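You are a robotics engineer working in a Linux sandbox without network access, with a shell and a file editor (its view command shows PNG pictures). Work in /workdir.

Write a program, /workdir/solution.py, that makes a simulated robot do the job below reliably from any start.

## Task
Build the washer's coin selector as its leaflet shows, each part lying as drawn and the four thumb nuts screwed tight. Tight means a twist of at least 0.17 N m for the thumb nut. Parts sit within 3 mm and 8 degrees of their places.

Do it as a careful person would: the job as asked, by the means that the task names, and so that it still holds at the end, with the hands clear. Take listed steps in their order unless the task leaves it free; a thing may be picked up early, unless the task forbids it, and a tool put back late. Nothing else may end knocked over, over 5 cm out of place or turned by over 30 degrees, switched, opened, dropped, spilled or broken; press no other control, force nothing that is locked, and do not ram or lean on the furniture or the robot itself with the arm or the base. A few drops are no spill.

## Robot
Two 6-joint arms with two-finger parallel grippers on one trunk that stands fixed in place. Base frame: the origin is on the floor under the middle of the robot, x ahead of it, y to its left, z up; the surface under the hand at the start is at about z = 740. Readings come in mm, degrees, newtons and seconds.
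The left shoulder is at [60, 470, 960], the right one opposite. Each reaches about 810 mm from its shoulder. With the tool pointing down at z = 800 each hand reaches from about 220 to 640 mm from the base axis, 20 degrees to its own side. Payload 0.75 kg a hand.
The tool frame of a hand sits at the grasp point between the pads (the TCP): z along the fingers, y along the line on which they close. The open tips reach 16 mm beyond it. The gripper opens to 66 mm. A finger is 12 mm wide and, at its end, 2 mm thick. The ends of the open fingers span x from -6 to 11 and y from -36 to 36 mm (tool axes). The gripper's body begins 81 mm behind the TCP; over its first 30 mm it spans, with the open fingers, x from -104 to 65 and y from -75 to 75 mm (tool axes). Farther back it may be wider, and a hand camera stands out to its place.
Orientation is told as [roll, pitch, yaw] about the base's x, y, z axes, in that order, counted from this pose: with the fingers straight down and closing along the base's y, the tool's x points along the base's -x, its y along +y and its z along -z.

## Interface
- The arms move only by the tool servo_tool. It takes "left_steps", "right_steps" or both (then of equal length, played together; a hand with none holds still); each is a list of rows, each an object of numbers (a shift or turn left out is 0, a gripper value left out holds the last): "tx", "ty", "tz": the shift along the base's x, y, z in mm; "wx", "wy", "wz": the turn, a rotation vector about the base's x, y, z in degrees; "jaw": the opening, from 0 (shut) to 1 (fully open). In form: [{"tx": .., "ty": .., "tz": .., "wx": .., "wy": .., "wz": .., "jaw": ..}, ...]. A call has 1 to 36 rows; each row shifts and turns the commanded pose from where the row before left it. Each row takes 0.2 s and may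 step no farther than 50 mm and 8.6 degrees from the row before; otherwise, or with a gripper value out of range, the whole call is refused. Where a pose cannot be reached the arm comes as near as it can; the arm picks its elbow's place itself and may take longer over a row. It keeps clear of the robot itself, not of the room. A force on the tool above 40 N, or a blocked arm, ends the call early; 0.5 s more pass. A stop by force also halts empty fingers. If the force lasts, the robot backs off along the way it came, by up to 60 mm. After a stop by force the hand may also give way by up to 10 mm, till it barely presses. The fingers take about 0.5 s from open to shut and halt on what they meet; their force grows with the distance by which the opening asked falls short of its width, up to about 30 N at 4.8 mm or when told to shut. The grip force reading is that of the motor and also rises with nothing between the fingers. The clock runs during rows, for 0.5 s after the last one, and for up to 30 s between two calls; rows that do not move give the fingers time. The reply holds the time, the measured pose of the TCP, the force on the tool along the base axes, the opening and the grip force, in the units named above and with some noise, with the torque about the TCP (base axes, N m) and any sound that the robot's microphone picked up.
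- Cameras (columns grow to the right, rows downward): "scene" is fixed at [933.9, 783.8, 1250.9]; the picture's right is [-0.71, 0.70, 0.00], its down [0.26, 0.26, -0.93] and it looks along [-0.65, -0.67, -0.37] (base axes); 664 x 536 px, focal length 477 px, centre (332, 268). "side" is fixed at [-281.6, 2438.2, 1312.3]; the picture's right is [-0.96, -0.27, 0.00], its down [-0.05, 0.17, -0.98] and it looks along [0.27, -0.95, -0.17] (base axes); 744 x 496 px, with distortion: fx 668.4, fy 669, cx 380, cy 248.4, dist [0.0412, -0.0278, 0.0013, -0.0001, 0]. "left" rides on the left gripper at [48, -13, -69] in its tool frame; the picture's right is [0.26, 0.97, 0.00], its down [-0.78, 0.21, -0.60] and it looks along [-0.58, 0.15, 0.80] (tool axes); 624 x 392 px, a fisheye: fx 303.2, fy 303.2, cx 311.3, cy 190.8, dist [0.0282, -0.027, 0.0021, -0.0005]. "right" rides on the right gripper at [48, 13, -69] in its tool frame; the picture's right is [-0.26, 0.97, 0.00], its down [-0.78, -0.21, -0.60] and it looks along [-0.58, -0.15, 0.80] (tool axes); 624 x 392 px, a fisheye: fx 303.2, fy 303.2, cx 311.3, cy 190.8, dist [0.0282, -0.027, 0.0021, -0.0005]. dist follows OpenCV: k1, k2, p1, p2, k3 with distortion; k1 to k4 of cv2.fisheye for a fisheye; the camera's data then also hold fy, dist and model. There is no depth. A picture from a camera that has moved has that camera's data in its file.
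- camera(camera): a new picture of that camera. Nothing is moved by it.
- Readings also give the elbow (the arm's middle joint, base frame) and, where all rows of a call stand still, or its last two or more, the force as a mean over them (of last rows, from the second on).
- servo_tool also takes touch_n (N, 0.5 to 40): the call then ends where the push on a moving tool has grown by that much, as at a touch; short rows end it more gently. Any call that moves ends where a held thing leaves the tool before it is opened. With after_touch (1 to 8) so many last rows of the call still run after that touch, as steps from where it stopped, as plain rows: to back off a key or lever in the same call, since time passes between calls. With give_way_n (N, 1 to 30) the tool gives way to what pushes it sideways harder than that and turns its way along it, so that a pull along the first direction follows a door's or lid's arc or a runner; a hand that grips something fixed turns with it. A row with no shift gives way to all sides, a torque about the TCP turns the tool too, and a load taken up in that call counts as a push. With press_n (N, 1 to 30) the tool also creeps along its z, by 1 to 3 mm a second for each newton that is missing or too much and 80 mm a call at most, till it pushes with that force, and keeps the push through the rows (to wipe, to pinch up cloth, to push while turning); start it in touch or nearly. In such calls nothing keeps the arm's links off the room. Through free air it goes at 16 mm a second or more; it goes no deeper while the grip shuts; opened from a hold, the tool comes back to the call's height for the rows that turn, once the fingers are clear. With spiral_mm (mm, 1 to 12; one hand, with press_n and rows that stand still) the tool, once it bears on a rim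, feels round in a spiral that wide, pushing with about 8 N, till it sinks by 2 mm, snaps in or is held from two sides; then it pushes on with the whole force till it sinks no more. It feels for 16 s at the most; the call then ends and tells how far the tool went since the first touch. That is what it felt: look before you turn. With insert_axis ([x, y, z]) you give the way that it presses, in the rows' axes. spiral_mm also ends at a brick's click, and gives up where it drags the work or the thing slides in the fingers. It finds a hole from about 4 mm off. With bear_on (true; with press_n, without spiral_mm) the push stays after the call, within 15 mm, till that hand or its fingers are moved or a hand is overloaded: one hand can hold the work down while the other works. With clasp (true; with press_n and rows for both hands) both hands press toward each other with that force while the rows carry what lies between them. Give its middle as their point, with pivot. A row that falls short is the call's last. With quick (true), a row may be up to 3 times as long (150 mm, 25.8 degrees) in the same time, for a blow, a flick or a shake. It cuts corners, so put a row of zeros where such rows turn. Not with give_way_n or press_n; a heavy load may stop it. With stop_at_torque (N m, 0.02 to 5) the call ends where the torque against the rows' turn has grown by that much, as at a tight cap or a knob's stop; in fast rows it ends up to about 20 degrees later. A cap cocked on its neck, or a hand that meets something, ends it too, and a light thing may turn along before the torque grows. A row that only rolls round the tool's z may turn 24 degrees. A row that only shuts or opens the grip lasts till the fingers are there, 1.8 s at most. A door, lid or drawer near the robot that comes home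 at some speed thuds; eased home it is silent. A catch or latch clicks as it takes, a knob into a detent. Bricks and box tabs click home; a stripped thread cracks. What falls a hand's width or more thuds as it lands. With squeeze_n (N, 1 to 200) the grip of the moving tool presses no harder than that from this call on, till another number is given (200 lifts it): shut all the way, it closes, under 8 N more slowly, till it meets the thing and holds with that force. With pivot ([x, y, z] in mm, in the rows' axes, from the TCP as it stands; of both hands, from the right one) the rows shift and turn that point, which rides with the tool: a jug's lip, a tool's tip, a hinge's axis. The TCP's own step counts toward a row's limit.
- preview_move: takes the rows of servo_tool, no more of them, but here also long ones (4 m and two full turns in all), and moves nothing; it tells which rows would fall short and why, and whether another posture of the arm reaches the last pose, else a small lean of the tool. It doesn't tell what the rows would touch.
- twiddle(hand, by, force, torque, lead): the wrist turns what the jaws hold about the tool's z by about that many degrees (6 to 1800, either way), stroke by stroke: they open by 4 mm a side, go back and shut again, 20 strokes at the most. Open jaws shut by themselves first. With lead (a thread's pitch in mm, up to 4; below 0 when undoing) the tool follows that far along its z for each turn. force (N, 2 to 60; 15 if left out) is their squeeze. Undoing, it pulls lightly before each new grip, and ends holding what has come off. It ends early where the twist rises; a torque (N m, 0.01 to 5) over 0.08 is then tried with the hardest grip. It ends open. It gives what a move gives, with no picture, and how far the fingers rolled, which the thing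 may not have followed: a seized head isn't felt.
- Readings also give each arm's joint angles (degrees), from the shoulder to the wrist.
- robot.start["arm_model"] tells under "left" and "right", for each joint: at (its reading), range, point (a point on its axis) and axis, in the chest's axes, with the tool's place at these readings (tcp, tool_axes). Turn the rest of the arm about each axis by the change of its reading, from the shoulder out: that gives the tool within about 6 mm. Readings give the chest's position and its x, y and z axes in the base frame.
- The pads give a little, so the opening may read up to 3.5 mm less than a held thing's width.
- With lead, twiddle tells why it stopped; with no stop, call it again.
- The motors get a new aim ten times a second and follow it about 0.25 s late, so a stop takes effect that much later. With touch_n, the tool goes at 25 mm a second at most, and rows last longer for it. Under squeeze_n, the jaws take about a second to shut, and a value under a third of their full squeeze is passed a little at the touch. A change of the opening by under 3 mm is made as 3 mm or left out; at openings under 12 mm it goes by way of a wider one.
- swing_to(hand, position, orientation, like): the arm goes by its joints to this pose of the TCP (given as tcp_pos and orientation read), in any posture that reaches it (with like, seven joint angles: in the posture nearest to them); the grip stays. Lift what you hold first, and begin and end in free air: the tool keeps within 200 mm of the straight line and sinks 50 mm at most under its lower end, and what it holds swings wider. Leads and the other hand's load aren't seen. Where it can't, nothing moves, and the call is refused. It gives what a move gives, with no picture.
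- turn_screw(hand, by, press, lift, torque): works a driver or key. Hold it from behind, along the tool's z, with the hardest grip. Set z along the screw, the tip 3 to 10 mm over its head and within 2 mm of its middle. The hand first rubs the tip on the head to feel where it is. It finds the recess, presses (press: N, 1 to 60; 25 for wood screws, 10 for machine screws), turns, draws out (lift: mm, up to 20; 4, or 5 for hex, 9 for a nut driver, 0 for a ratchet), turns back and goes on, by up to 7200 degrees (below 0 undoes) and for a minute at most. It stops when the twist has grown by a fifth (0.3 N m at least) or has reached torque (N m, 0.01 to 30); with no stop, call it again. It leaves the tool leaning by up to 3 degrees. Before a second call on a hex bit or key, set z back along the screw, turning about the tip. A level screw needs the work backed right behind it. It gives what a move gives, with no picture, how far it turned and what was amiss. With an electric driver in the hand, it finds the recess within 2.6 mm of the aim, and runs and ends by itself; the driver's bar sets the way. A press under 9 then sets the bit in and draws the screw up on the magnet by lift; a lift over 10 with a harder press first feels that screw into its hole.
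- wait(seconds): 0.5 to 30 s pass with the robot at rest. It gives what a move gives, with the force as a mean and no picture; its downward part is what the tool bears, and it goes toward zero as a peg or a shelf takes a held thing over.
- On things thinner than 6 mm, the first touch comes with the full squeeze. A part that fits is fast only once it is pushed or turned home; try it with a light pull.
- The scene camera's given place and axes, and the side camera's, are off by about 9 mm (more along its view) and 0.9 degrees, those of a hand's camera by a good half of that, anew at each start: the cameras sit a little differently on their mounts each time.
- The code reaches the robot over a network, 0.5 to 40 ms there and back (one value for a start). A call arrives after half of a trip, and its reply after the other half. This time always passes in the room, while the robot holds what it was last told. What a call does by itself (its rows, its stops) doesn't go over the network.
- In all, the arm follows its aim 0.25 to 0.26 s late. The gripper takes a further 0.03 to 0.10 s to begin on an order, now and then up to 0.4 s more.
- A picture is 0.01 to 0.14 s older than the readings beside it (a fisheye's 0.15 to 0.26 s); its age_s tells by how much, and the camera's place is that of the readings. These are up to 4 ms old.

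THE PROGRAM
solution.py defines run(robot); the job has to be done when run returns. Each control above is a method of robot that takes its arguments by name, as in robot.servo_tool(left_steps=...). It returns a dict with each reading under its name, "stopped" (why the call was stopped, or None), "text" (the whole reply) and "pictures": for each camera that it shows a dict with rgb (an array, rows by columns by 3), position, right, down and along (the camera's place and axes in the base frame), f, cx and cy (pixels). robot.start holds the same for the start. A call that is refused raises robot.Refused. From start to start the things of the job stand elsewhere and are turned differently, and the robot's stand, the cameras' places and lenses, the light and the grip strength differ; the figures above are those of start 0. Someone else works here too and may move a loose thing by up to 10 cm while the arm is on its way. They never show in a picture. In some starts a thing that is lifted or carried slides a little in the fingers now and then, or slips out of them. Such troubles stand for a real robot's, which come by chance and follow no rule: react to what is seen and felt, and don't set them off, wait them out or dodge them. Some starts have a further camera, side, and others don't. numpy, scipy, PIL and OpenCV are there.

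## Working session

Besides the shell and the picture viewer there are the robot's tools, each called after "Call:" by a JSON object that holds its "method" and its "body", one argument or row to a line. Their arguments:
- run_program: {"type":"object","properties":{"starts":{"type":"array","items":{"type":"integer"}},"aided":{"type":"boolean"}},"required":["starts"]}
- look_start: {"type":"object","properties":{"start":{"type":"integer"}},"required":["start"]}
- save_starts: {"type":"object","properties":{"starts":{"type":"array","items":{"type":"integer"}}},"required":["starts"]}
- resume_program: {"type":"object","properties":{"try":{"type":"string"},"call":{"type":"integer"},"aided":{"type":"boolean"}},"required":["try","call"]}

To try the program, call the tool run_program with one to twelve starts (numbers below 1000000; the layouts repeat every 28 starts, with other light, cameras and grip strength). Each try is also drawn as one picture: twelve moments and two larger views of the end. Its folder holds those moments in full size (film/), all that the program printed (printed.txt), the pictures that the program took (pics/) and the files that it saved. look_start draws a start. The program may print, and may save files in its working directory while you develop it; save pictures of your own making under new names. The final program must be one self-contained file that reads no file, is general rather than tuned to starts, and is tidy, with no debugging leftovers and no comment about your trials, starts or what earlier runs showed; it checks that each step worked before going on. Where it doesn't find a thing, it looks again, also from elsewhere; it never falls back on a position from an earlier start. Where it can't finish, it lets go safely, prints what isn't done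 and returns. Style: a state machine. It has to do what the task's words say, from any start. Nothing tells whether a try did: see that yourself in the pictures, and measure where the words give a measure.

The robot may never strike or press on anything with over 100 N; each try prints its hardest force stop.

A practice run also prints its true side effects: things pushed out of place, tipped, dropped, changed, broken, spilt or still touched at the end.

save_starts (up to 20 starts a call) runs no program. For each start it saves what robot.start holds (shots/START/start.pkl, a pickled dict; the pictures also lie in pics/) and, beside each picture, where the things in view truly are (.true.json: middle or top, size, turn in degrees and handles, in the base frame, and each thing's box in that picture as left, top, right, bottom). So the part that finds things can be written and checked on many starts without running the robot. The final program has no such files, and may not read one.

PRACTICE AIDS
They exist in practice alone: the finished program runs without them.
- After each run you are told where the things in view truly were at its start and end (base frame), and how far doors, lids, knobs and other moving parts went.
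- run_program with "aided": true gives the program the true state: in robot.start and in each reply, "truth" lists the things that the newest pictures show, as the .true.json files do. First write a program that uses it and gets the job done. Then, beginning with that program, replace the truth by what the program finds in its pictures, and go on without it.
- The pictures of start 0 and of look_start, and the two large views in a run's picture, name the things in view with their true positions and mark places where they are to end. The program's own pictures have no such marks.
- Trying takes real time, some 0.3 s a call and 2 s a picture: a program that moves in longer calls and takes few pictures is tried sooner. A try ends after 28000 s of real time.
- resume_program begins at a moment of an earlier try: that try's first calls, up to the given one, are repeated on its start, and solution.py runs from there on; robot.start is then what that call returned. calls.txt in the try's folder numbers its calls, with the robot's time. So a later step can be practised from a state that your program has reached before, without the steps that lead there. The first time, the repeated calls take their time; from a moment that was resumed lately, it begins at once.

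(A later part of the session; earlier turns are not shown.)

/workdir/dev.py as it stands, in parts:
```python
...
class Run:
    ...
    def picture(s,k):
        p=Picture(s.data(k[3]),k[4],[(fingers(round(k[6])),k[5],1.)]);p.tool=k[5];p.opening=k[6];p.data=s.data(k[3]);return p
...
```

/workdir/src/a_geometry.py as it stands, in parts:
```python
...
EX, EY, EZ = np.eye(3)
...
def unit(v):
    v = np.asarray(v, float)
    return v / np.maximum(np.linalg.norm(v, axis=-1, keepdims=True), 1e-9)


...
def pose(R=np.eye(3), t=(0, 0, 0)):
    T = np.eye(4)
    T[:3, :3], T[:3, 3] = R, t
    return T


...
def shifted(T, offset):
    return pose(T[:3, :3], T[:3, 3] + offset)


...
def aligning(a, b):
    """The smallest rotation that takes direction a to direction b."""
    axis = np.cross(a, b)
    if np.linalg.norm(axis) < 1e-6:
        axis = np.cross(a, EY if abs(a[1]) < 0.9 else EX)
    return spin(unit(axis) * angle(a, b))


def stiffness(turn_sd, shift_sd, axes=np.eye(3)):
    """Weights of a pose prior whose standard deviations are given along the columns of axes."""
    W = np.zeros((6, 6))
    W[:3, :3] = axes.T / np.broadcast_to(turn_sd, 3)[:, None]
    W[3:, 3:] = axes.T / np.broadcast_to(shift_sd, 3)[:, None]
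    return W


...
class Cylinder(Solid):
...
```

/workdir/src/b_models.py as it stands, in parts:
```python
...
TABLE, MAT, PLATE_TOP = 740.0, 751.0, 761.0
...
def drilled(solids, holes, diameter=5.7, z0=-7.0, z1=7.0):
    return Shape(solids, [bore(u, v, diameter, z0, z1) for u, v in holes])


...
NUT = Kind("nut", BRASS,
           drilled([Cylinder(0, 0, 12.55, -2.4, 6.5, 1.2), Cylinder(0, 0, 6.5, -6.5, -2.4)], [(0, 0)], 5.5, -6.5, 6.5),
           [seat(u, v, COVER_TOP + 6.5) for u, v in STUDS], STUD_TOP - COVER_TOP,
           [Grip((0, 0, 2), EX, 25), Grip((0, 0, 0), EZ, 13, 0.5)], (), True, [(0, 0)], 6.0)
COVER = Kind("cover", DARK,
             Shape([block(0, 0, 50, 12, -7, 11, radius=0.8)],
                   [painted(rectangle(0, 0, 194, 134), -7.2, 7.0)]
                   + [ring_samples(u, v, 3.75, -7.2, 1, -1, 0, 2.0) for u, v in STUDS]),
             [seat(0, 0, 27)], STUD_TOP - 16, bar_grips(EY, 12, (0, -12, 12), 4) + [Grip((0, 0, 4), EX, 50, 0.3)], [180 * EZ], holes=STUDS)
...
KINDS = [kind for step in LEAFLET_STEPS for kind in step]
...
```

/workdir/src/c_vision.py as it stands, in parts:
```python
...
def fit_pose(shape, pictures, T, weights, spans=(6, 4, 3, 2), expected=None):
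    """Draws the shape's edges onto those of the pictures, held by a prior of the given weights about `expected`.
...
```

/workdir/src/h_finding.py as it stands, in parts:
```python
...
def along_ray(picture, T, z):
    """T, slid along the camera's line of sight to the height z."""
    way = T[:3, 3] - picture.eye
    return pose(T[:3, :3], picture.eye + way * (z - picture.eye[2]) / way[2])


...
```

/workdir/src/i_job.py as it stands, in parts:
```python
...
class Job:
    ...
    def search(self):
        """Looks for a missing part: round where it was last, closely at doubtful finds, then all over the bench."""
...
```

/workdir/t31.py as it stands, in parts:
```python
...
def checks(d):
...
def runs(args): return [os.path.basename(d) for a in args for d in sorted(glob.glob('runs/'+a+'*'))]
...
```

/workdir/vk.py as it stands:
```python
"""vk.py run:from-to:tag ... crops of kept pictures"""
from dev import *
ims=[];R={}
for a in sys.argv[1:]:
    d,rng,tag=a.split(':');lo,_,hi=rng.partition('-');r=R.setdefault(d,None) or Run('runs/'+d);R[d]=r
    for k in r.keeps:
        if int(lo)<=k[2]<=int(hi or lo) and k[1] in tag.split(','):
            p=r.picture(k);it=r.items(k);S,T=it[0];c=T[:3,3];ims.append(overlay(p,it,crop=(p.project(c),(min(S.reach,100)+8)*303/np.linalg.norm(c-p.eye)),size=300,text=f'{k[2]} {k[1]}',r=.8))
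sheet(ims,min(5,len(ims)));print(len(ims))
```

View /workdir/pics/m1.png

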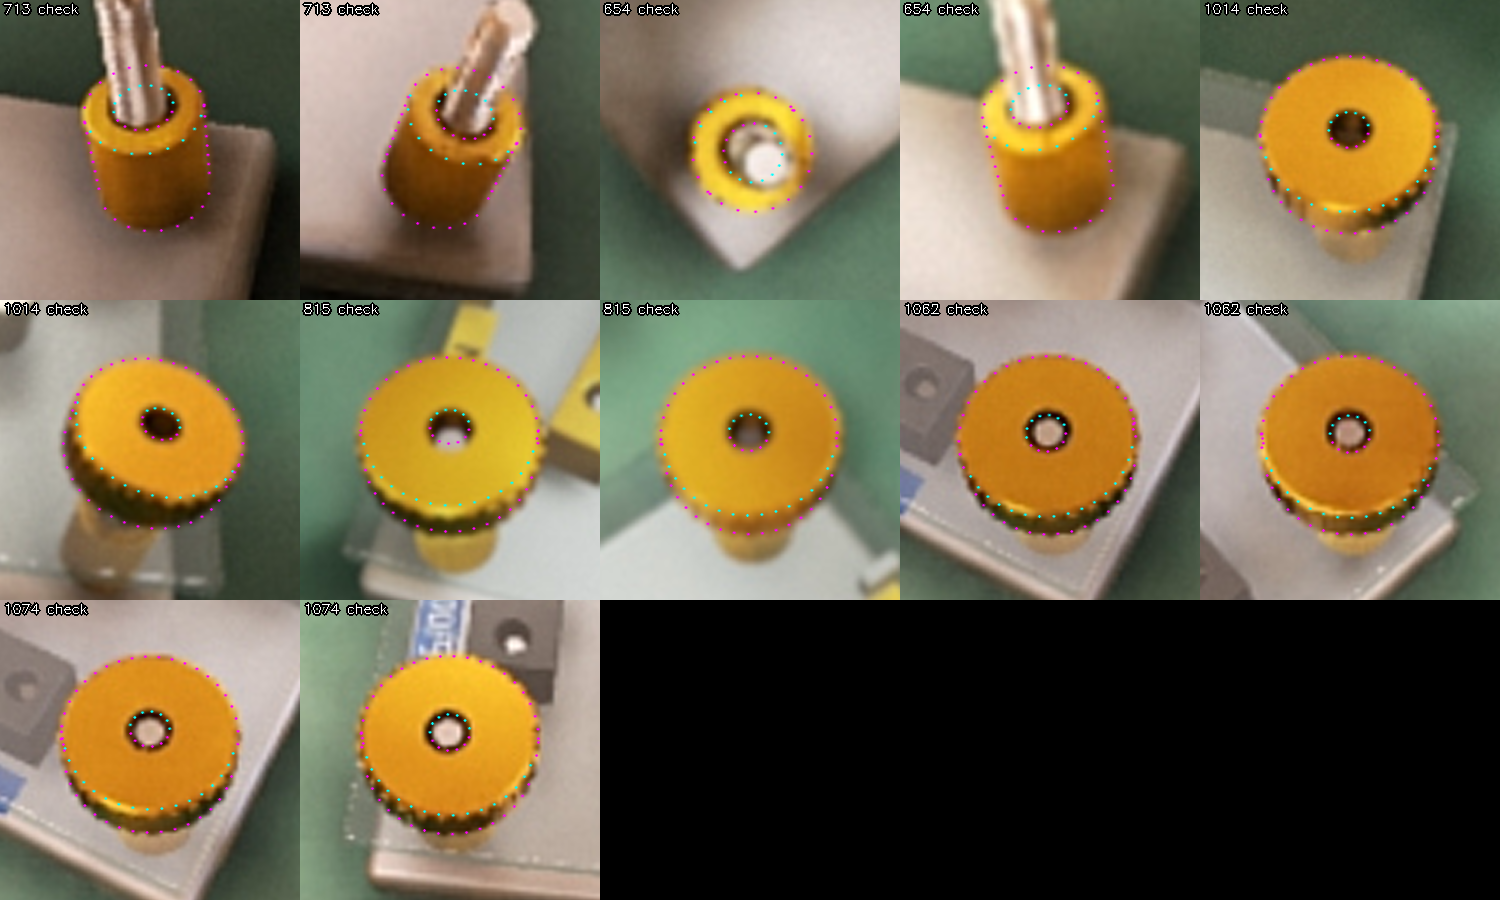

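```bash
cd /workdir && awk -F'[][]' '$2>=1165 && $2<=1196' runs/030_start4/notes.txt | grep -v -E 'sight|down' | cut -c1-190; echo; python3 dg.py 030_start12 030_start24 | cut -c1-2500; cat t30.out
```

```text
[1165]   near 0.57 0.43 [-0.32 -0.02 -2.73  0.27  0.15  0.39]
[1168]   near 0.55 0.47 [ 0.01 -0.29 -3.35 -0.07  0.24 -0.68]
[1169]   grip 23.80 of 25 33.00 [-0.1   0.11  0.11 -1.84 -0.46 -0.9 ]
[1171]   load 0.62 0.56 [ 0.06 -1.55 -0.36  0.58  0.06 -0.32] [ 1.71  0.06 15.51]
[1171] == carry nut left
[1173]   load 0.50 0.30 [-0.02  3.75  0.11  0.19 -0.16  0.58] [ 1.9  -0.1  16.09]
[1173] == insert nut left
[1176]   load 0.56 0.42 [-0.22  4.26  0.11  0.35 -0.44  0.11] [ 2.06 -0.38 15.62]
[1179]   load 0.53 0.43 [-0.26  3.12 -0.14  0.46 -0.39  0.05] [ 2.17 -0.33 15.56]
[1182] ! slid? 0.49 0.56 [ 0.48 -0.08 -0.44  0.08 -0.21 -0.06]
[1182]   load 0.49 0.35 [ 0.12  3.17 -0.04  0.41 -0.31  0.12] [ 2.12 -0.25 15.63]
[1185]   load 0.51 0.34 [ 0.21  3.29 -0.05  0.35 -0.33  0.22] [ 2.06 -0.27 15.72]
[1188]   load 0.50 0.36 [-0.08  2.92 -0.17  0.36 -0.34  0.2 ] [ 2.07 -0.28 15.71]
[1190]   load 0.53 0.34 [ 0.26  2.86  0.16  0.58 -0.42 -0.18] [ 2.29 -0.35 15.33]
[1190]   peck 0 [ 4.69  3.37 15.38] catch 17.00
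[1192] ! slid? 0.49 0.56 [ 0.1   2.04 -0.4   0.23 -0.21 -0.11]
[1192]   load 0.49 0.33 [-0.22  3.3  -0.32  0.36 -0.27  0.16] [ 2.07 -0.21 15.67]
[1192]   peck 0 [ 4.16  3.19 14.63] catch 17.00
[1192] == put_home nut left
[1193]   home [-0.64 -0.67  0.41  5.   -0.83 13.85]
[1195] == check nut left

030_start12 (476) SURVEY |71 roller R24/25 p-4 C.85 |108 shortr R20/20 p-5 C.93 |142 longra L>25/27 SET_DOW |165 longra L10/10 p-4 C.91 |193 anvil R15/15 p-4 C.87 |229 magnet R35/35 seen0.49 p-1(2.1) p-1(3.1) P-2(1.5) P-2(2.5) P-1(2.6) [298 servo_tool the right tool went since the first touch: [0.0, -0.4, -0.3]] P-1(3.0) P-1(2.3) P-1(3.0) P-2(2.2) P-2(3.9) P-2(1.2) [353 servo_tool the right tool went since the first touch: [-0.3, 0.1, -0.4]] P-2(2.2) P-1(1.2) P-2(1.8) P-2(3.2) P-2(4.5) SET_DOW |401 magnet L15/15 p-4 C.67(z-1.1,xy0.2,a4) |436 wedge L>41/37 GRIP0/23 [446! give up hold] |448 wedge L>40/46 seen0.08 SEARCH MAKE_WA [456! no plan wedge [689.67  30.83 747.06] 0.08] SEARCH MAKE_WA [460! no plan wedge [689.76  30.68 747.43] 0.20] SEARCH MAKE_WA [464! no plan wedge [690.28  30.12 747.06] 0.20] SEARCH MAKE_WA [468! no plan wedge [689.71  30.91 747.45] 0.17] SEARCH MAKE_WA [472! no plan wedge [690.64  29.67 747.02] 0.13] SEARCH MAKE_WA [476! no plan wedge [689.74  30.76 747.29] 0.09] FINISH 

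030_start24 (482) SURVEY [71! aside nut [579.71  19.72 758.61] 5.31] s0.4 SET_DOW |95 roller R15/15 seen0.07 SEARCHx2 |109 roller R>20/37 seen0.32 SEARCH |117 roller R5/5 p-4 C.80 |149 shortr R10/10 p-4 C.91 |177 longra R20/20 p-5 C.87 |216 anvil L>17/15 [226! give up hold] |228 anvil L>4/1 [237! give up hold] |239 anvil L>15/16 [248! give up hold] |250 anvil L>5/1 SET_DOW |275 anvil R0/0 [285 swing_to stopped (right hand): the force on the tool passed its limit at] [286! give up hold] |288 anvil R15/15 [296 swing_to stopped (right hand): the force on the tool passed its limit at] [297! give up hold] |299 anvil R15/14 [308! give up hold] |310 anvil R0/2 SLIDx3 SET_DOW |333 anvil R0/0 SLIDx2 [352 swing_to stopped (right hand): the force on the tool passed its limit at] [355 swing_to stopped (right hand): the force on the tool passed its limit at] [358 swing_to stopped (right hand): the force on the tool passed its limit at] [361 swing_to stopped (right hand): the force on the tool passed its limit at] [363 swing_to stopped (right hand): the force on the tool passed its limit at] p38(16.4) p38(22.0) [369 swing_to stopped (right hand): the force on the tool passed its limit at] [372 swing_to stopped (right hand): the force on the tool passed its limit at] [375 swing_to stopped (right hand): the force on the tool passed its limit at] [383 swing_to stopped (right hand): the force on the tool passed its limit at] P38(15.9) P38(19.0) [388 swing_to stopped (right hand): the force on the tool passed its limit at] [389 swing_to stopped (right hand): the force on the tool passed its limit at] [392 swing_to stopped (right hand): the force on the tool passed its limit at] [395 swing_to stopped (right hand): the force on the tool passed its limit at] [398 swing_to stopped (right hand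): the force on the tool passed its limit at] [401 swing_to stopped (right hand): the force on the tool passed its limit at] [403 swing_to stopped (right hand): the force on the tool passed its limit at] P37(16.3) [405 servo_tool the right tool went since the first touch: [-1.5, -1.7, 0.0]] P38(16.5) [410 swing_to stopped (right hand): the force on the tool passed its limit at] [413 swing_to stopped (right hand): the force on the tool passed its limit at] [416 swing_to stopped (right hand): the force on the tool passed its limit at] [419 swing_to stopped (right hand): the force on the tool passed its limit at] [422 swing_to stopped (right hand): the force on the tool passed its limit at] [42
```

```bash
cd /workdir && awk -F'[][]' '$2>=1160 && $2<=1196' runs/030_start4/notes.txt | grep -E 'sight|down|plan' | cut -c1-190; python3 vk.py 030_start4:1173-1193:load; echo;  awk -F'[][]' '$2>=229 && $2<=275' runs/030_start12/notes.txt | cut -c1-170; cat t30.out
```

```text
[1165]   down [-0.04 -0.03  0.02  1.35  0.38 -0.03] trim [-0.14 -0.05  0.08  0.05 -0.02 -0.15]
[1168]   down [ 0.07 -0.06 -0.34  0.37 -0.81  0.73] trim [-0.13 -0.11  0.32 -0.03 -0.25 -0.24]
[1173]   sight 0.61 76 [-0.48  0.02 -0.32 -1.03  0.97  0.58]
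[1176]   down [ 0.41  0.13  0.06  0.83  2.27 -2.08] trim [-0.12 -0.25  0.23 -0.2  -0.31 -0.  ]
[1176]   sight 0.67 82 [-0.58 -0.07 -0.08 -0.29  0.38  0.24]
[1179]   down [ 0.11  0.13 -0.16 -1.25  0.77 -2.05] trim [-0.12 -0.13 -0.24 -0.16 -0.08 -0.13]
[1179]   sight 0.62 82 [-0.53  0.05  0.08 -0.14  0.45  0.76]
[1182]   down [-0.    0.01 -0.01 -0.46  0.37 -3.3 ] trim [-0.12 -0.13 -0.62 -0.13  0.3  -0.19]
[1182]   sight 0.61 69 [-0.57 -0.04  0.01 -0.49  0.21  0.46]
[1185]   down [-0.18  0.02 -0.15  1.44 -0.38  3.75] trim [-0.2  -0.23  0.   -0.01 -0.18 -0.33]
[1185]   sight 0.60 84 [-0.65 -0.11 -0.17 -0.23 -0.22  0.62]
[1188]   down [ 0.08  0.14  0.01  0.01  1.74 -2.91] trim [-0.28 -0.21 -0.38  0.05  0.06 -0.45]
[1188]   sight 0.61 68 [-0.41  0.02  0.03 -0.37  0.46  0.31]
[1190]   sight 0.65 52 [-0.35 -0.03 -1.28 -1.16 -1.2   0.21]
[1192]   sight 0.68 54 [-0.4  -0.02 -1.15 -0.5  -1.17  0.42]
[1196]   sight 0.63 220 [ 0.22 -0.15 -0.73 -1.91  0.49 -0.92]
8

[229]   sight 0.66 586 [-0.02 -0.07 -0.06  0.39  0.1  -0.25]
[229]   CHECK anvil 2 0.87 [ 1.76  1.13 -0.13  0.19  0.71 -1.22]
[229] == choose anvil right
[229]   plan magnet right cost 8.74 seat leans 35.16 35.25 width 16 [ 570.09 -148.98  757.94]
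[229] == approach magnet right
[231]   seen 0.49 [-0.67  0.19 -0.01  0.87 -0.15 -1.  ]
[231] == grasp magnet right
[235]   down [-0.09 -0.01 -0.01  0.31  0.91 -0.13] trim [-0.1  -0.11  0.24  0.21 -0.03 -0.29]
[235]   near 0.66 0.52 [-2.91 -0.6   2.16 -0.68 -0.23 -1.48]
[238]   down [-0.19  0.4  -0.25 -1.65 -2.83  0.29] trim [ 0.01  0.12 -0.13  0.32 -0.1  -0.46]
[238]   near 0.64 0.46 [-0.87  0.78 -3.33  0.04 -0.03  0.54]
[241]   down [-0.07 -0.12  0.34  0.09 -0.29 -0.47] trim [ 0.03  0.07 -0.07  0.33 -0.16 -0.24]
[241]   near 0.63 0.53 [ 0.33 -0.06  2.83 -0.06 -0.12 -0.03]
[242]   grip 14.40 of 16 32.60 [ 0.15 -0.05  0.04 -0.37  0.63 -0.24]
[244]   load 0.77 0.52 [ 0.57 -2.15  0.75 -0.2  -0.43 -0.88] [ 2.3  -0.43 13.44]
[244] == carry magnet right
[246]   load 0.81 0.47 [ 0.14  0.15  0.11  0.06 -0.01 -0.15] [ 2.36 -0.44 13.29]
[246]   sight 0.76 307 [-0.19  0.04  0.04 -0.36 -0.14  0.14]
[246] == insert magnet right
[249]   down [-0.48  0.53  0.02 -1.49 -1.94 -3.78] trim [ 0.04 -0.15 -0.1   0.05 -0.39 -0.07]
[249]   load 0.66 0.53 [-0.28  1.24 -0.06  0.08  0.06  0.18] [ 2.38 -0.37 13.62]
[249]   sight 0.80 272 [-0.08 -0.   -0.01  0.09  0.15  0.14]
[252]   down [-0.08  0.05  0.11 -0.96  0.18 -1.28] trim [ 0.   -0.17 -0.18  0.03 -0.35 -0.02]
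[252]   load 0.76 0.56 [ 0.   -0.98 -0.    0.11  0.04 -0.43] [ 2.41 -0.39 13.01]
[252]   sight 0.80 280 [-0.09  0.02  0.    0.11  0.16  0.19]
[255]   down [-0.01 -0.19 -0.1  -0.07  0.83  0.09] trim [-0.07 -0.2  -0.15  0.25 -0.24 -0.24]
[255]   load 0.80 0.54 [ 0.34 -0.22  0.65  0.05  0.01 -0.13] [ 2.35 -0.42 13.31]
[255]   sight 0.80 286 [-0.13 -0.02  0.02 -0.08 -0.06  0.38]
[258]   down [-0.2   0.03  0.15 -0.87  0.23 -0.25] trim [-0.12 -0.21 -0.11  0.36 -0.37 -0.27]
[258]   load 0.73 0.44 [ 1.2  -1.2   0.92  0.16 -0.03 -0.49] [ 2.46 -0.47 12.95]
[258]   sight 0.79 287 [-0.1   0.02  0.03  0.23  0.31  0.26]
[261]   down [ 0.21 -0.16  0.    0.64  1.29  1.21] trim [-0.14 -0.27  0.1   0.34 -0.35 -0.28]
[261]   load 0.83 0.62 [ 0.25 -0.26  0.19  0.17  0.03 -0.35] [ 2.47 -0.4  13.09]
[261]   sight 0.81 296 [-0.07 -0.03 -0.03 -0.07  0.15  0.14]
[263]   load 0.83 0.62 [-0.45  1.07 -0.18  0.12  0.14  0.04] [ 2.42 -0.29 13.48]
[263]   sight 0.80 276 [-0.06 -0.02  0.    0.06  0.27  0.31]
[263]   peck 0 [-0.2   2.12  2.74] catch 4.00
[265]   load 0.83 0.53 [-0.1   0.57  0.1   0.06  0.09  0.02] [ 2.36 -0.35 13.46]
[265]   sight 0.80 273 [-0.07 -0.03 -0.02 -0.04 -0.04  0.19]
[265]   peck 0 [0.74 3.03 2.63] catch 4.00
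[266] == insert magnet right
[269]   down [-0.08  0.48 -0.18 -0.   -1.14 -1.73] trim [-0.07 -0.4   0.24  0.23 -0.59 -0.36]
[269]   load 0.75 0.56 [-0.67 -1.58 -0.31  0.24  0.28 -0.64] [ 2.54 -0.15 12.8 ]
[269]   sight 0.81 277 [-0.11 -0.    0.01 -0.04  0.03  0.18]
[272]   down [-0.07 -0.11  0.23  0.16 -0.19  0.76] trim [-0.04 -0.36  0.25  0.2  -0.67 -0.16]
[272]   load 0.79 0.48 [-0.13  0.77 -0.01  0.08  0.1   0.04] [ 2.38 -0.34 13.48]
[272]   sight 0.78 300 [-0.07 -0.05 -0.01 -0.21 -0.1   0.39]
[275]   down [-0.05 -0.13 -0.13 -0.51 -0.23 -0.96] trim [-0.1  -0.27 -0.06  0.33 -0.38 -0.29]
[275]   load 0.71 0.42 [ 0.18 -0.8   0.14  0.14  0.16 -0.37] [ 2.44 -0.27 13.07]
[275]   sight 0.80 278 [-0.16  0.04  0.04  0.03 -0.12  0.24]
```

View /workdir/pics/m1.png

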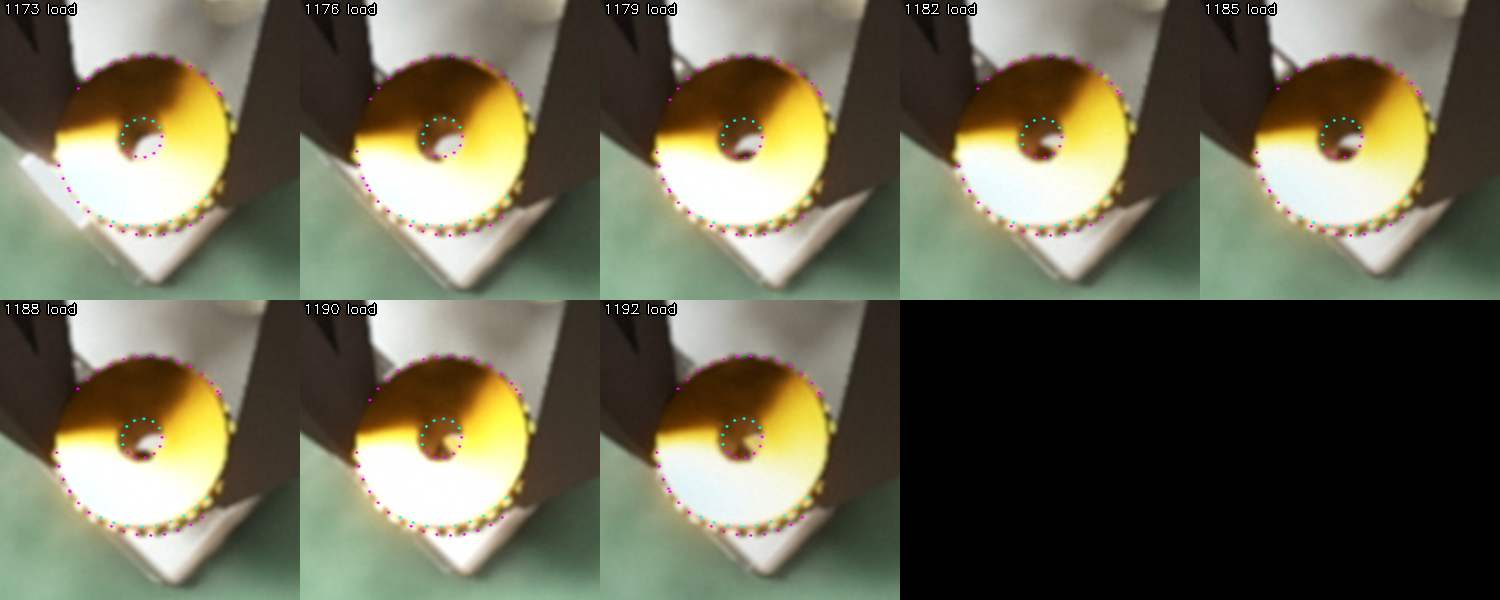

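```bash
cd /workdir && cat > t36.py <<'EOF'
import re,glob,sys,numpy as np,collections
D=collections.defaultdict(list);F=collections.defaultdict(list)
for f in [f for a in sys.argv[1:] for f in glob.glob(f'runs/{a}*/notes.txt')]:
    L=open(f).read().split('\n');kind=None
    for i,l in enumerate(L):
        m=re.search(r'== insert (.*) (left|right)',l)
        if m: kind=m[1]
        m=re.search(r'peck (\S+) \[(.*)\] catch (\S+)',l)
        if m:
            v=[float(x) for x in m[2].split()];(D if 'put_home' in L[i+1] else F)[kind].append((np.hypot(v[0],v[1]),v[2]-float(m[3])))
for k in D: a=np.array(D[k]);print(k,len(a),'lat',np.sort(a[:,0])[::-1][:6].round(1),'depth',np.sort(a[:,1])[::-1][:5].round(1),'| failed',len(F[k]),[(round(x,1),round(y,1)) for x,y in np.array(F[k]).reshape(-1,2).tolist()[:8]])
EOF
python3 t36.py 028 030; cat t30.out
```

```text
roller 8 lat [1.6 1.4 0.6 0.5 0.5 0.4] depth [-2.8 -3.2 -3.6 -4.5 -4.6] | failed 4 [(0.3, 0.3), (0.4, -0.7), (0.4, -0.8), (0.6, -0.9)]
short ramp 8 lat [0.7 0.7 0.6 0.6 0.5 0.2] depth [-2.4 -3.  -3.8 -4.5 -4.6] | failed 3 [(0.9, -0.9), (1.0, 0.1), (0.8, -0.0)]
long ramp 8 lat [1.  0.9 0.6 0.6 0.5 0.5] depth [-3.8 -3.8 -3.9 -4.8 -4.8] | failed 5 [(2.6, -0.2), (2.7, -0.1), (1.9, -0.1), (2.9, 0.3), (1.9, -0.2)]
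anvil 7 lat [2.1 1.2 0.9 0.8 0.7 0.3] depth [-3.6 -3.9 -3.9 -4.3 -4.9] | failed 10 [(0.7, -1.6), (16.4, 37.7), (22.0, 37.9), (15.9, 37.5), (19.0, 37.8), (16.3, 37.5), (16.5, 38.0), (15.7, 37.8)]
magnet 10 lat [1.8 1.3 0.9 0.7 0.6 0.6] depth [-2.2 -2.2 -2.3 -2.5 -2.8] | failed 19 [(0.7, -2.0), (1.6, -2.2), (0.8, -0.8), (2.1, -1.3), (3.1, -1.4), (1.5, -1.8), (2.5, -1.7), (2.6, -1.3)]
wedge 5 lat [2.3 1.  0.9 0.8 0.7] depth [-2.4 -4.  -4.2 -4.5 -4.5] | failed 0 []
switch 5 lat [0.9 0.8 0.8 0.5 0.3] depth [-3.9 -4.  -4.9 -5.2 -5.3] | failed 0 []
lever 4 lat [0.8 0.7 0.7 0.4] depth [-3.8 -4.5 -4.6 -5.4] | failed 0 []
cradle 4 lat [1.  0.4 0.4 0.4] depth [-2.4 -2.8 -3.3 -3.8] | failed 0 []
spacer 15 lat [3.  2.2 1.5 1.1 1.  0.8] depth [-2.9 -3.5 -3.8 -4.2 -4.3] | failed 4 [(0.7, -0.9), (5.5, 6.5), (5.9, 1.4), (5.3, -5.1)]
cover 3 lat [1.3 1.1 0.3] depth [-4.5 -4.7 -8. ] | failed 0 []
nut 13 lat [5.2 2.3 2.2 2.1 1.8 1.8] depth [-2.4 -2.4 -3.2 -3.7 -3.8] | failed 11 [(2.0, -1.8), (0.4, -0.8), (1.5, 0.9), (2.7, -0.5), (5.8, -1.6), (0.4, 1.5), (1.0, -2.8), (0.2, 2.1)]
```

```bash
cd /workdir && cat > t37.py <<'EOF'
"""free z of single near views per kind, against the known resting height"""
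from t31 import *
K={k.name:k for k in KINDS}
def one(d):
    r=Run('runs/'+d);out=[]
    for k in r.keeps:
        if k[1]=='near':
            kind=K[k[7][0][0]];T=k[7][0][1];z=MAT+kind.half_height
            if T[2,2]<.99 or abs(T[2,3]-z)>4 or kind is COVER: continue
            p=r.picture(k);T0=along_ray(p,pose(aligning(T[:3,2],EZ)@T[:3,:3],T[:3,3]),z)
            f=fit_pose(kind.shape,[p],T0,stiffness([.3,.3,4],[3,3,4]),(4,3,2,2));out.append((kind.name,d,T[2,3]-z,f.T[2,3]-z,f.score,np.sqrt(f.covariance[5,5])))
    return out
if __name__=='__main__':
    with Pool(2) as P: R=sum(P.map(one,runs(['028','030'])),[])
    for n in K:
        a=np.array([r[2:] for r in R if r[0]==n])
        if len(a): print(f'{n:11s}',len(a),'used z %.2f+-%.2f free z %.2f+-%.2f score %.2f sd %.2f'%(a[:,0].mean(),a[:,0].std(),a[:,1].mean(),a[:,1].std(),a[:,2].mean(),a[:,3].mean()))
    for d in sorted({r[1] for r in R}): print(d,' '.join('%s %.1f'%(n[:4],np.mean([r[3] for r in R if r[0]==n and r[1]==d])) for n in K if any(r[0]==n and r[1]==d for r in R)))
EOF
python3 t37.py; cat t30.out
```

```text
roller      23 used z 0.30+-1.20 free z 0.93+-1.16 score 0.80 sd 0.54
short ramp  22 used z 0.12+-1.10 free z 0.09+-1.21 score 0.88 sd 0.31
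long ramp   24 used z 0.02+-0.56 free z 0.02+-0.52 score 0.77 sd 0.30
anvil       34 used z -0.06+-2.14 free z 0.14+-2.92 score 0.73 sd 1.01
magnet      37 used z -0.78+-1.35 free z -0.58+-2.89 score 0.74 sd 1.00
wedge       16 used z -0.21+-0.66 free z -0.16+-0.77 score 0.86 sd 0.84
switch      18 used z -0.71+-1.05 free z -0.70+-1.03 score 0.71 sd 0.39
lever       36 used z -1.71+-0.80 free z -1.47+-0.89 score 0.73 sd 0.28
cradle      17 used z -1.49+-1.37 free z -1.36+-1.41 score 0.76 sd 0.41
spacer      64 used z 0.02+-1.21 free z 0.35+-1.33 score 0.79 sd 0.56
nut         47 used z 2.32+-1.38 free z 2.46+-1.37 score 0.69 sd 0.46
028_start10 roll 1.6 shor 0.7 anvi 1.6 magn -0.9 wedg 0.7 swit -0.0 leve 0.2 crad -0.1 spac 1.2
028_start16 roll 0.6 shor 0.1 long 0.4 anvi -0.4 magn 0.5 wedg -0.1 swit 0.2 leve -1.8 crad 0.0 spac 0.4 nut 3.8
028_start19 roll 0.0 shor -1.5 long 0.0 anvi -1.8 magn 2.6 wedg 1.0 swit 0.5 leve -1.2 spac 0.8 nut 3.1
028_start27 roll 2.1 shor 1.7 long 0.1 anvi 3.3 magn -1.0 wedg -0.2 swit -0.4 leve -1.2 crad -0.9 spac -0.0 nut 2.7
028_start5 roll 0.7 shor 0.6 long 0.0 anvi 3.5 magn 0.7 wedg 1.4 swit 1.7 leve 0.3 crad 0.1 spac -0.5 nut 2.2
028_start6 roll -1.7 shor -1.5 long -0.6 anvi -2.1 magn -0.6 wedg -1.4 swit -0.7 leve -1.8 crad -3.0 spac 0.3 nut 2.4
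030_start1 roll -0.0 shor -1.8 long 0.3 anvi -1.8 magn -0.5 wedg -0.5 swit -1.0 leve -1.0 crad 0.6 spac 1.6 nut 3.6
030_start12 roll 1.2 shor 0.8 long 0.7 anvi -3.6 magn -1.3
030_start14 roll 1.7 shor 0.3 long 0.3 anvi -0.5 magn -1.0 wedg -0.8 swit -0.3
030_start17 roll -0.2 shor -0.6 long -0.5 anvi -2.8 wedg -0.6 swit -1.4 leve -2.3 crad -2.3 spac -0.4
030_start2 roll 2.6 shor 1.3 long 0.1 anvi 4.3 magn 4.4
030_start21 roll 0.6 shor -0.5 long 0.0 anvi 1.2 magn -3.6 wedg -0.5 swit -0.5 leve -1.6 crad -2.4 spac -0.9 nut 1.7
030_start24 roll 2.8 shor 2.2 long -1.2 anvi 2.1 nut 3.3
030_start4 roll 0.3 shor -0.7 long 0.2 anvi -3.9 magn -1.9 wedg 0.4 swit -1.8 leve -2.2 crad -2.2 spac -0.2 nut 1.3
```

```bash
cd /workdir && cat > t38.py <<'EOF'
"""in-hand fits under several strategies; residual at the entered picture"""
from t31 import *
import re
K={k.name:k for k in KINDS}
def episodes(d):
    r=Run('runs/'+d);N=open(f'runs/{d}/notes.txt').read();homes=[int(x) for x in re.findall(r'\[(\d+)\] == put_home',N)];out=[]
    for h in homes:
        ks=[k for k in r.keeps if k[2]<=h];i=max(j for j,k in enumerate(ks) if k[1]=='near');near=ks[i];loads=[k for k in ks[i:] if k[1]=='load'];plate=[k for k in ks if k[1]=='plate'][-1]
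        if plate[3]==loads[-1][3]: out.append((r,h,near,loads,plate))
    return out
def one(d):
    out=[]
    for r,h,near,loads,plate in episodes(d):
        kind=K[near[7][0][0]];T=near[7][0][1];z=MAT+kind.half_height
        if kind is COVER or abs(T[2,3]-z)>5: continue
        p=r.picture(near);T0=along_ray(p,pose(aligning(T[:3,2]*np.sign(T[2,2]),EZ)@T[:3,:3],T[:3,3]),z)
        pin=fit_pose(kind.shape,[p],T0,stiffness([.3,.3,4],[3,3,.1]),(4,3,2,2)).T;free=fit_pose(kind.shape,[p],T0,stiffness([.3,.3,4],[3,3,5]),(4,3,2,2)).T
        dist=lambda p,T:np.linalg.norm(T[:3,3]-p.eye)
        F=[]
        for k in loads:
            q=r.picture(k);f=fit_pose(kind.shape,[q],k[7][0][1],stiffness([1,1,1],[4,4,4]),(4,3,2,2));F.append((q,f.T,dist(q,f.T)))
        q,Tf,df=F[-1];P=plate[7][0][1];seat=min(kind.seats,key=lambda s:np.linalg.norm((P@s-Tf)[:2,3]));S=P@seat
        def res(D): X=q.eye+unit(Tf[:3,3]-q.eye)*D;w=unit((Tf[:3,3]-q.eye)*[1,1,0]);return (X-S[:3,3])@w
        used=dist(q,loads[-1][7][0][1]);sinv=np.hypot(*unit(Tf[:3,3]-q.eye)[:2])
        out.append((kind.name,d,h,sinv,res(used),res(df),res(dist(p,pin)),res(df-dist(p,free)+dist(p,pin)),dist(p,free)-dist(p,pin),np.array([f[2] for f in F])-dist(p,pin)))
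    return out
if __name__=='__main__':
    with Pool(2) as P: R=sum(P.map(one,runs(['028','030'])),[])
    pickle.dump(R,open('t38.pkl','wb'))
    for n in K:
        a=np.array([r[4:8] for r in R if r[0]==n and r[3]>.25])
        if len(a): print(f'{n:11s}',len(a),'used/free/pinned/differential: mean',a.mean(0),'rms',np.sqrt((a**2).mean(0)))
    for r in R:
        if r[0] in('magnet','anvil') or np.ptp(r[9])>3: print(r[0],r[1][2:],r[2],'sin %.2f'%r[3],np.array(r[4:8]),'near %.1f'%r[8],r[9][:12].round(1))
EOF
python3 t38.py; cat t30.out
```

```text
roller      6 used/free/pinned/differential: mean [-0.52 -0.66  0.55  0.09] rms [0.91 1.17 1.96 0.88]
short ramp  6 used/free/pinned/differential: mean [-0.17 -0.16  0.08 -0.08] rms [0.38 0.39 0.7  0.74]
long ramp   4 used/free/pinned/differential: mean [0.1  0.07 0.46 0.13] rms [0.42 0.4  0.63 0.44]
anvil       4 used/free/pinned/differential: mean [-0.12  0.16 -0.35  0.88] rms [0.46 0.44 1.86 2.65]
magnet      7 used/free/pinned/differential: mean [ 0.22 -0.28 -0.66 -0.93] rms [0.38 1.44 1.53 2.54]
wedge       5 used/free/pinned/differential: mean [-0.24 -0.14 -0.31 -0.22] rms [1.2  1.47 0.82 1.46]
switch      5 used/free/pinned/differential: mean [ 0.22  0.15 -0.2  -0.56] rms [0.62 0.61 0.67 0.82]
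lever       4 used/free/pinned/differential: mean [ 0.65  0.58 -0.49 -0.43] rms [0.67 0.61 1.11 0.5 ]
cradle      4 used/free/pinned/differential: mean [-0.02 -0.08 -0.85 -1.  ] rms [0.31 0.32 1.2  1.31]
spacer      14 used/free/pinned/differential: mean [-0.04 -0.48  0.03 -0.19] rms [0.57 1.22 0.76 2.09]
nut         12 used/free/pinned/differential: mean [-1.54 -1.71  0.37 -0.08] rms [1.68 1.86 1.7  1.56]
anvil 0_start1 189 sin 0.70 [-0.75 -0.3  -2.96 -2.17] near 2.7 [3.7 4.6 4.  4.  3.8]
magnet 0_start1 223 sin 0.67 [ 0.27 -0.45 -0.02 -1.26] near 1.2 [ 1.7  1.5  1.1  1.3  1.3  1.2 -0.6]
magnet 0_start1 317 sin 0.67 [-0.12 -1.36  0.22 -3.6 ] near 3.3 [-0.1  0.6 -0.1 -0.2 -0.1 -0.1 -0.7 -0.2 -0.  -2.4]
magnet 0_start1 396 sin 0.79 [0.67 2.93 2.04 3.81] near -1.1 [-1.2 -2.  -1.3 -1.2 -1.8 -1.4 -1.4 -1.4 -1.4 -1.3 -1.4 -1.3]
spacer 0_start1 670 sin 0.73 [-0.6  -1.87 -0.91 -3.08] near 1.7 [ 3.9 -1.4 -1.3 -1.7 -1.3 -1.2 -1.3]
spacer 0_start1 721 sin 0.95 [-0.03  0.69  0.14  5.34] near -4.9 [-0.8 -5.9 -6.3 -6.2 -5.9 -6.2 -1.4 -0.4  0.   0.   0.2 -0.2]
anvil 0_start12 223 sin 0.19 [-1.16 -1.03 -2.14 -1.85] near 4.3 [5.1 4.9 5.7 6.2 6.  6.5 5.8]
magnet 0_start12 430 sin 0.24 [1.11 0.87 1.34 1.09] near -0.9 [-1.9 -1.8 -1.7 -1.5 -1.6 -2. ]
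anvil 0_start14 232 sin 0.39 [-0.26 -0.2  -0.5  -0.27] near 0.2 [ 0.6  0.5 -0.1  0.6  0.6  0.6  0.7  0.8]
magnet 0_start14 266 sin 0.65 [ 0.59 -0.66 -1.8  -3.29] near 4.1 [3.5 3.1 3.4 2.9 3.2 3.3 1.8]
magnet 0_start14 328 sin 0.75 [ 0.32 -1.01 -1.17 -0.89] near -0.2 [1.8 1.7 1.5 1.8 0.8 0.9 1.1 0.7 0.2]
anvil 0_start17 424 sin 0.17 [-1.15 -1.05 -1.94 -1.76] near 4.1 [4.2 5.1 3.9 3.8 3.6 3.4 4.8 4.3 4.1 5.4 2.9 4.2]
anvil 0_start2 248 sin 0.66 [0.06 0.46 2.18 4.65] near -6.4 [-3.7 -2.8 -2.2 -2.4 -2.1 -2.2 -2.6]
magnet 0_start2 288 sin 0.22 [-0.2  -0.83 -0.11  0.13] near -4.3 [ 1.1 -0.9 -1.  -1.4 -2.  -1.8 -1.  -1.6 -3.2]
roller 0_start21 103 sin 0.44 [0.35 0.52 0.25 0.72] near -0.5 [-1.8  0.7  1.2  0.9  1.5  0.7  1.1  0.6]
anvil 0_start21 257 sin 0.49 [ 0.47  0.67 -0.13  1.33] near -1.4 [ 1.4  0.2  0.1 -0.5  1.5  1.6  1.3  1.6]
magnet 0_start21 342 sin 0.67 [-0.01 -1.56 -1.8   0.68] near -3.3 [3.5 3.6 4.  3.7 3.9 4.  0.4]
spacer 0_start21 569 sin 0.55 [-0.18 -2.43 -0.31 -2.83] near 0.7 [ 2.4 -3.4 -3.6 -3.6 -2.7 -1.8 -3.8]
spacer 0_start21 609 sin 0.79 [-1.43 -3.14 -0.77 -3.4 ] near 0.3 [ 2.2 -3.2 -3.1 -3.  -3.1 -2.9 -3.  -3.2 -3. ]
anvil 0_start4 206 sin 0.13 [ 0.56  0.41  0.03 -0.25] near 5.3 [3.1 3.5 4.3 2.4 2.4 3. ]
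magnet 0_start4 243 sin 0.64 [-0.2   0.15 -2.08 -1.96] near 3.3 [5.3 5.  3.5 5.5 4.8 4.9 2.3 3.5]
wedge 0_start4 280 sin 0.49 [-2.25 -2.58 -1.14 -2.32] near -0.5 [-2.6  1.9 -0.6  2.8  0.2  1.8 -0.1 -3. ]
```

```bash
cd /workdir && cat > t39.py <<'EOF'
from t31 import *
import re
NEAR=[];CH=[]
for d in runs(['028','030']):
    r=Run('runs/'+d);N=open(f'runs/{d}/notes.txt').read();homes=[int(x) for x in re.findall(r'\[(\d+)\] == put_home nut',N)]
    for k in r.keeps:
        if k[1]=='near' and k[7][0][0]=='nut':
            T=k[7][0][1]
            if T[2,2]>.99 and abs(T[2,3]-758.5)<5: p=r.picture(k);NEAR.append((p,along_ray(p,pose(t=T[:3,3]),757.5)))
    for d,n,job,pics in checks(d):
        if job.thing.kind is NUT and any(0<n-h<9 for h in homes) and not('start4' in d and n>1190) and n!=1213: CH.append((pics[:2],shifted(job.thing.seat,6*EZ)))
print(len(NEAR),len(CH))
def one(a):
    r,top,rr,hole=a;S=drilled([Cylinder(0,0,r,-2.4,top,rr),Cylinder(0,0,6.5,-6.5,-2.4)],[(0,0)],hole,-6.5,top)
    A=np.array([(lambda f:(f.score,f.T[2,3]-757.5))(fit_pose(S,[p],T,stiffness([.3,.3,4],[3,3,4]),(4,3,2,2))) for p,T in NEAR[::2]])
    B=np.array([(lambda f:(f.score,f.T[2,3]-T[2,3]))(fit_pose(S,P,T,stiffness(1,2.5),(4,3,2,2))) for P,T in CH])
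    return f'{a} near score {A[:,0].mean():.3f} z {A[:,1].mean():.2f}+-{A[:,1].std():.2f} | check score {B[:,0].mean():.3f} z {B[:,1].mean():.2f}+-{B[:,1].std():.2f}'
with Pool(2) as P: print('\n'.join(P.map(one,[(r,t,rr,h) for r in (12.55,12.8,13.05) for t,rr,h in((6.5,1.2,5.5),(6.5,.6,5.5),(6.5,1.2,6.),(7.2,1.2,6.),(6.5,1.8,6.))])))
EOF
python3 t39.py; cat t30.out
```

```text
54 11
(12.55, 6.5, 1.2, 5.5) near score 0.716 z 2.83+-1.43 | check score 0.704 z -0.20+-1.19
(12.55, 6.5, 0.6, 5.5) near score 0.703 z 1.66+-1.46 | check score 0.707 z -0.31+-1.23
(12.55, 6.5, 1.2, 6.0) near score 0.735 z 1.57+-1.38 | check score 0.724 z -0.24+-1.20
(12.55, 7.2, 1.2, 6.0) near score 0.731 z 0.68+-1.38 | check score 0.704 z -0.62+-1.13
(12.55, 6.5, 1.8, 6.0) near score 0.729 z 2.52+-1.33 | check score 0.708 z -0.14+-1.13
(12.8, 6.5, 1.2, 5.5) near score 0.701 z 1.37+-1.42 | check score 0.729 z -0.24+-1.25
(12.8, 6.5, 0.6, 5.5) near score 0.687 z 0.20+-1.41 | check score 0.723 z -0.30+-1.26
(12.8, 6.5, 1.2, 6.0) near score 0.731 z 0.27+-1.36 | check score 0.742 z -0.27+-1.22
(12.8, 7.2, 1.2, 6.0) near score 0.728 z -0.56+-1.40 | check score 0.727 z -0.75+-1.21
(12.8, 6.5, 1.8, 6.0) near score 0.726 z 1.21+-1.34 | check score 0.734 z -0.18+-1.20
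(13.05, 6.5, 1.2, 5.5) near score 0.685 z -0.00+-1.15 | check score 0.740 z -0.22+-1.27
(13.05, 6.5, 0.6, 5.5) near score 0.675 z -1.13+-1.13 | check score 0.715 z -0.27+-1.27
(13.05, 6.5, 1.2, 6.0) near score 0.723 z -1.11+-1.39 | check score 0.738 z -0.24+-1.24
(13.05, 7.2, 1.2, 6.0) near score 0.725 z -1.83+-1.38 | check score 0.721 z -0.73+-1.23
(13.05, 6.5, 1.8, 6.0) near score 0.720 z -0.09+-1.37 | check score 0.739 z -0.20+-1.23
```

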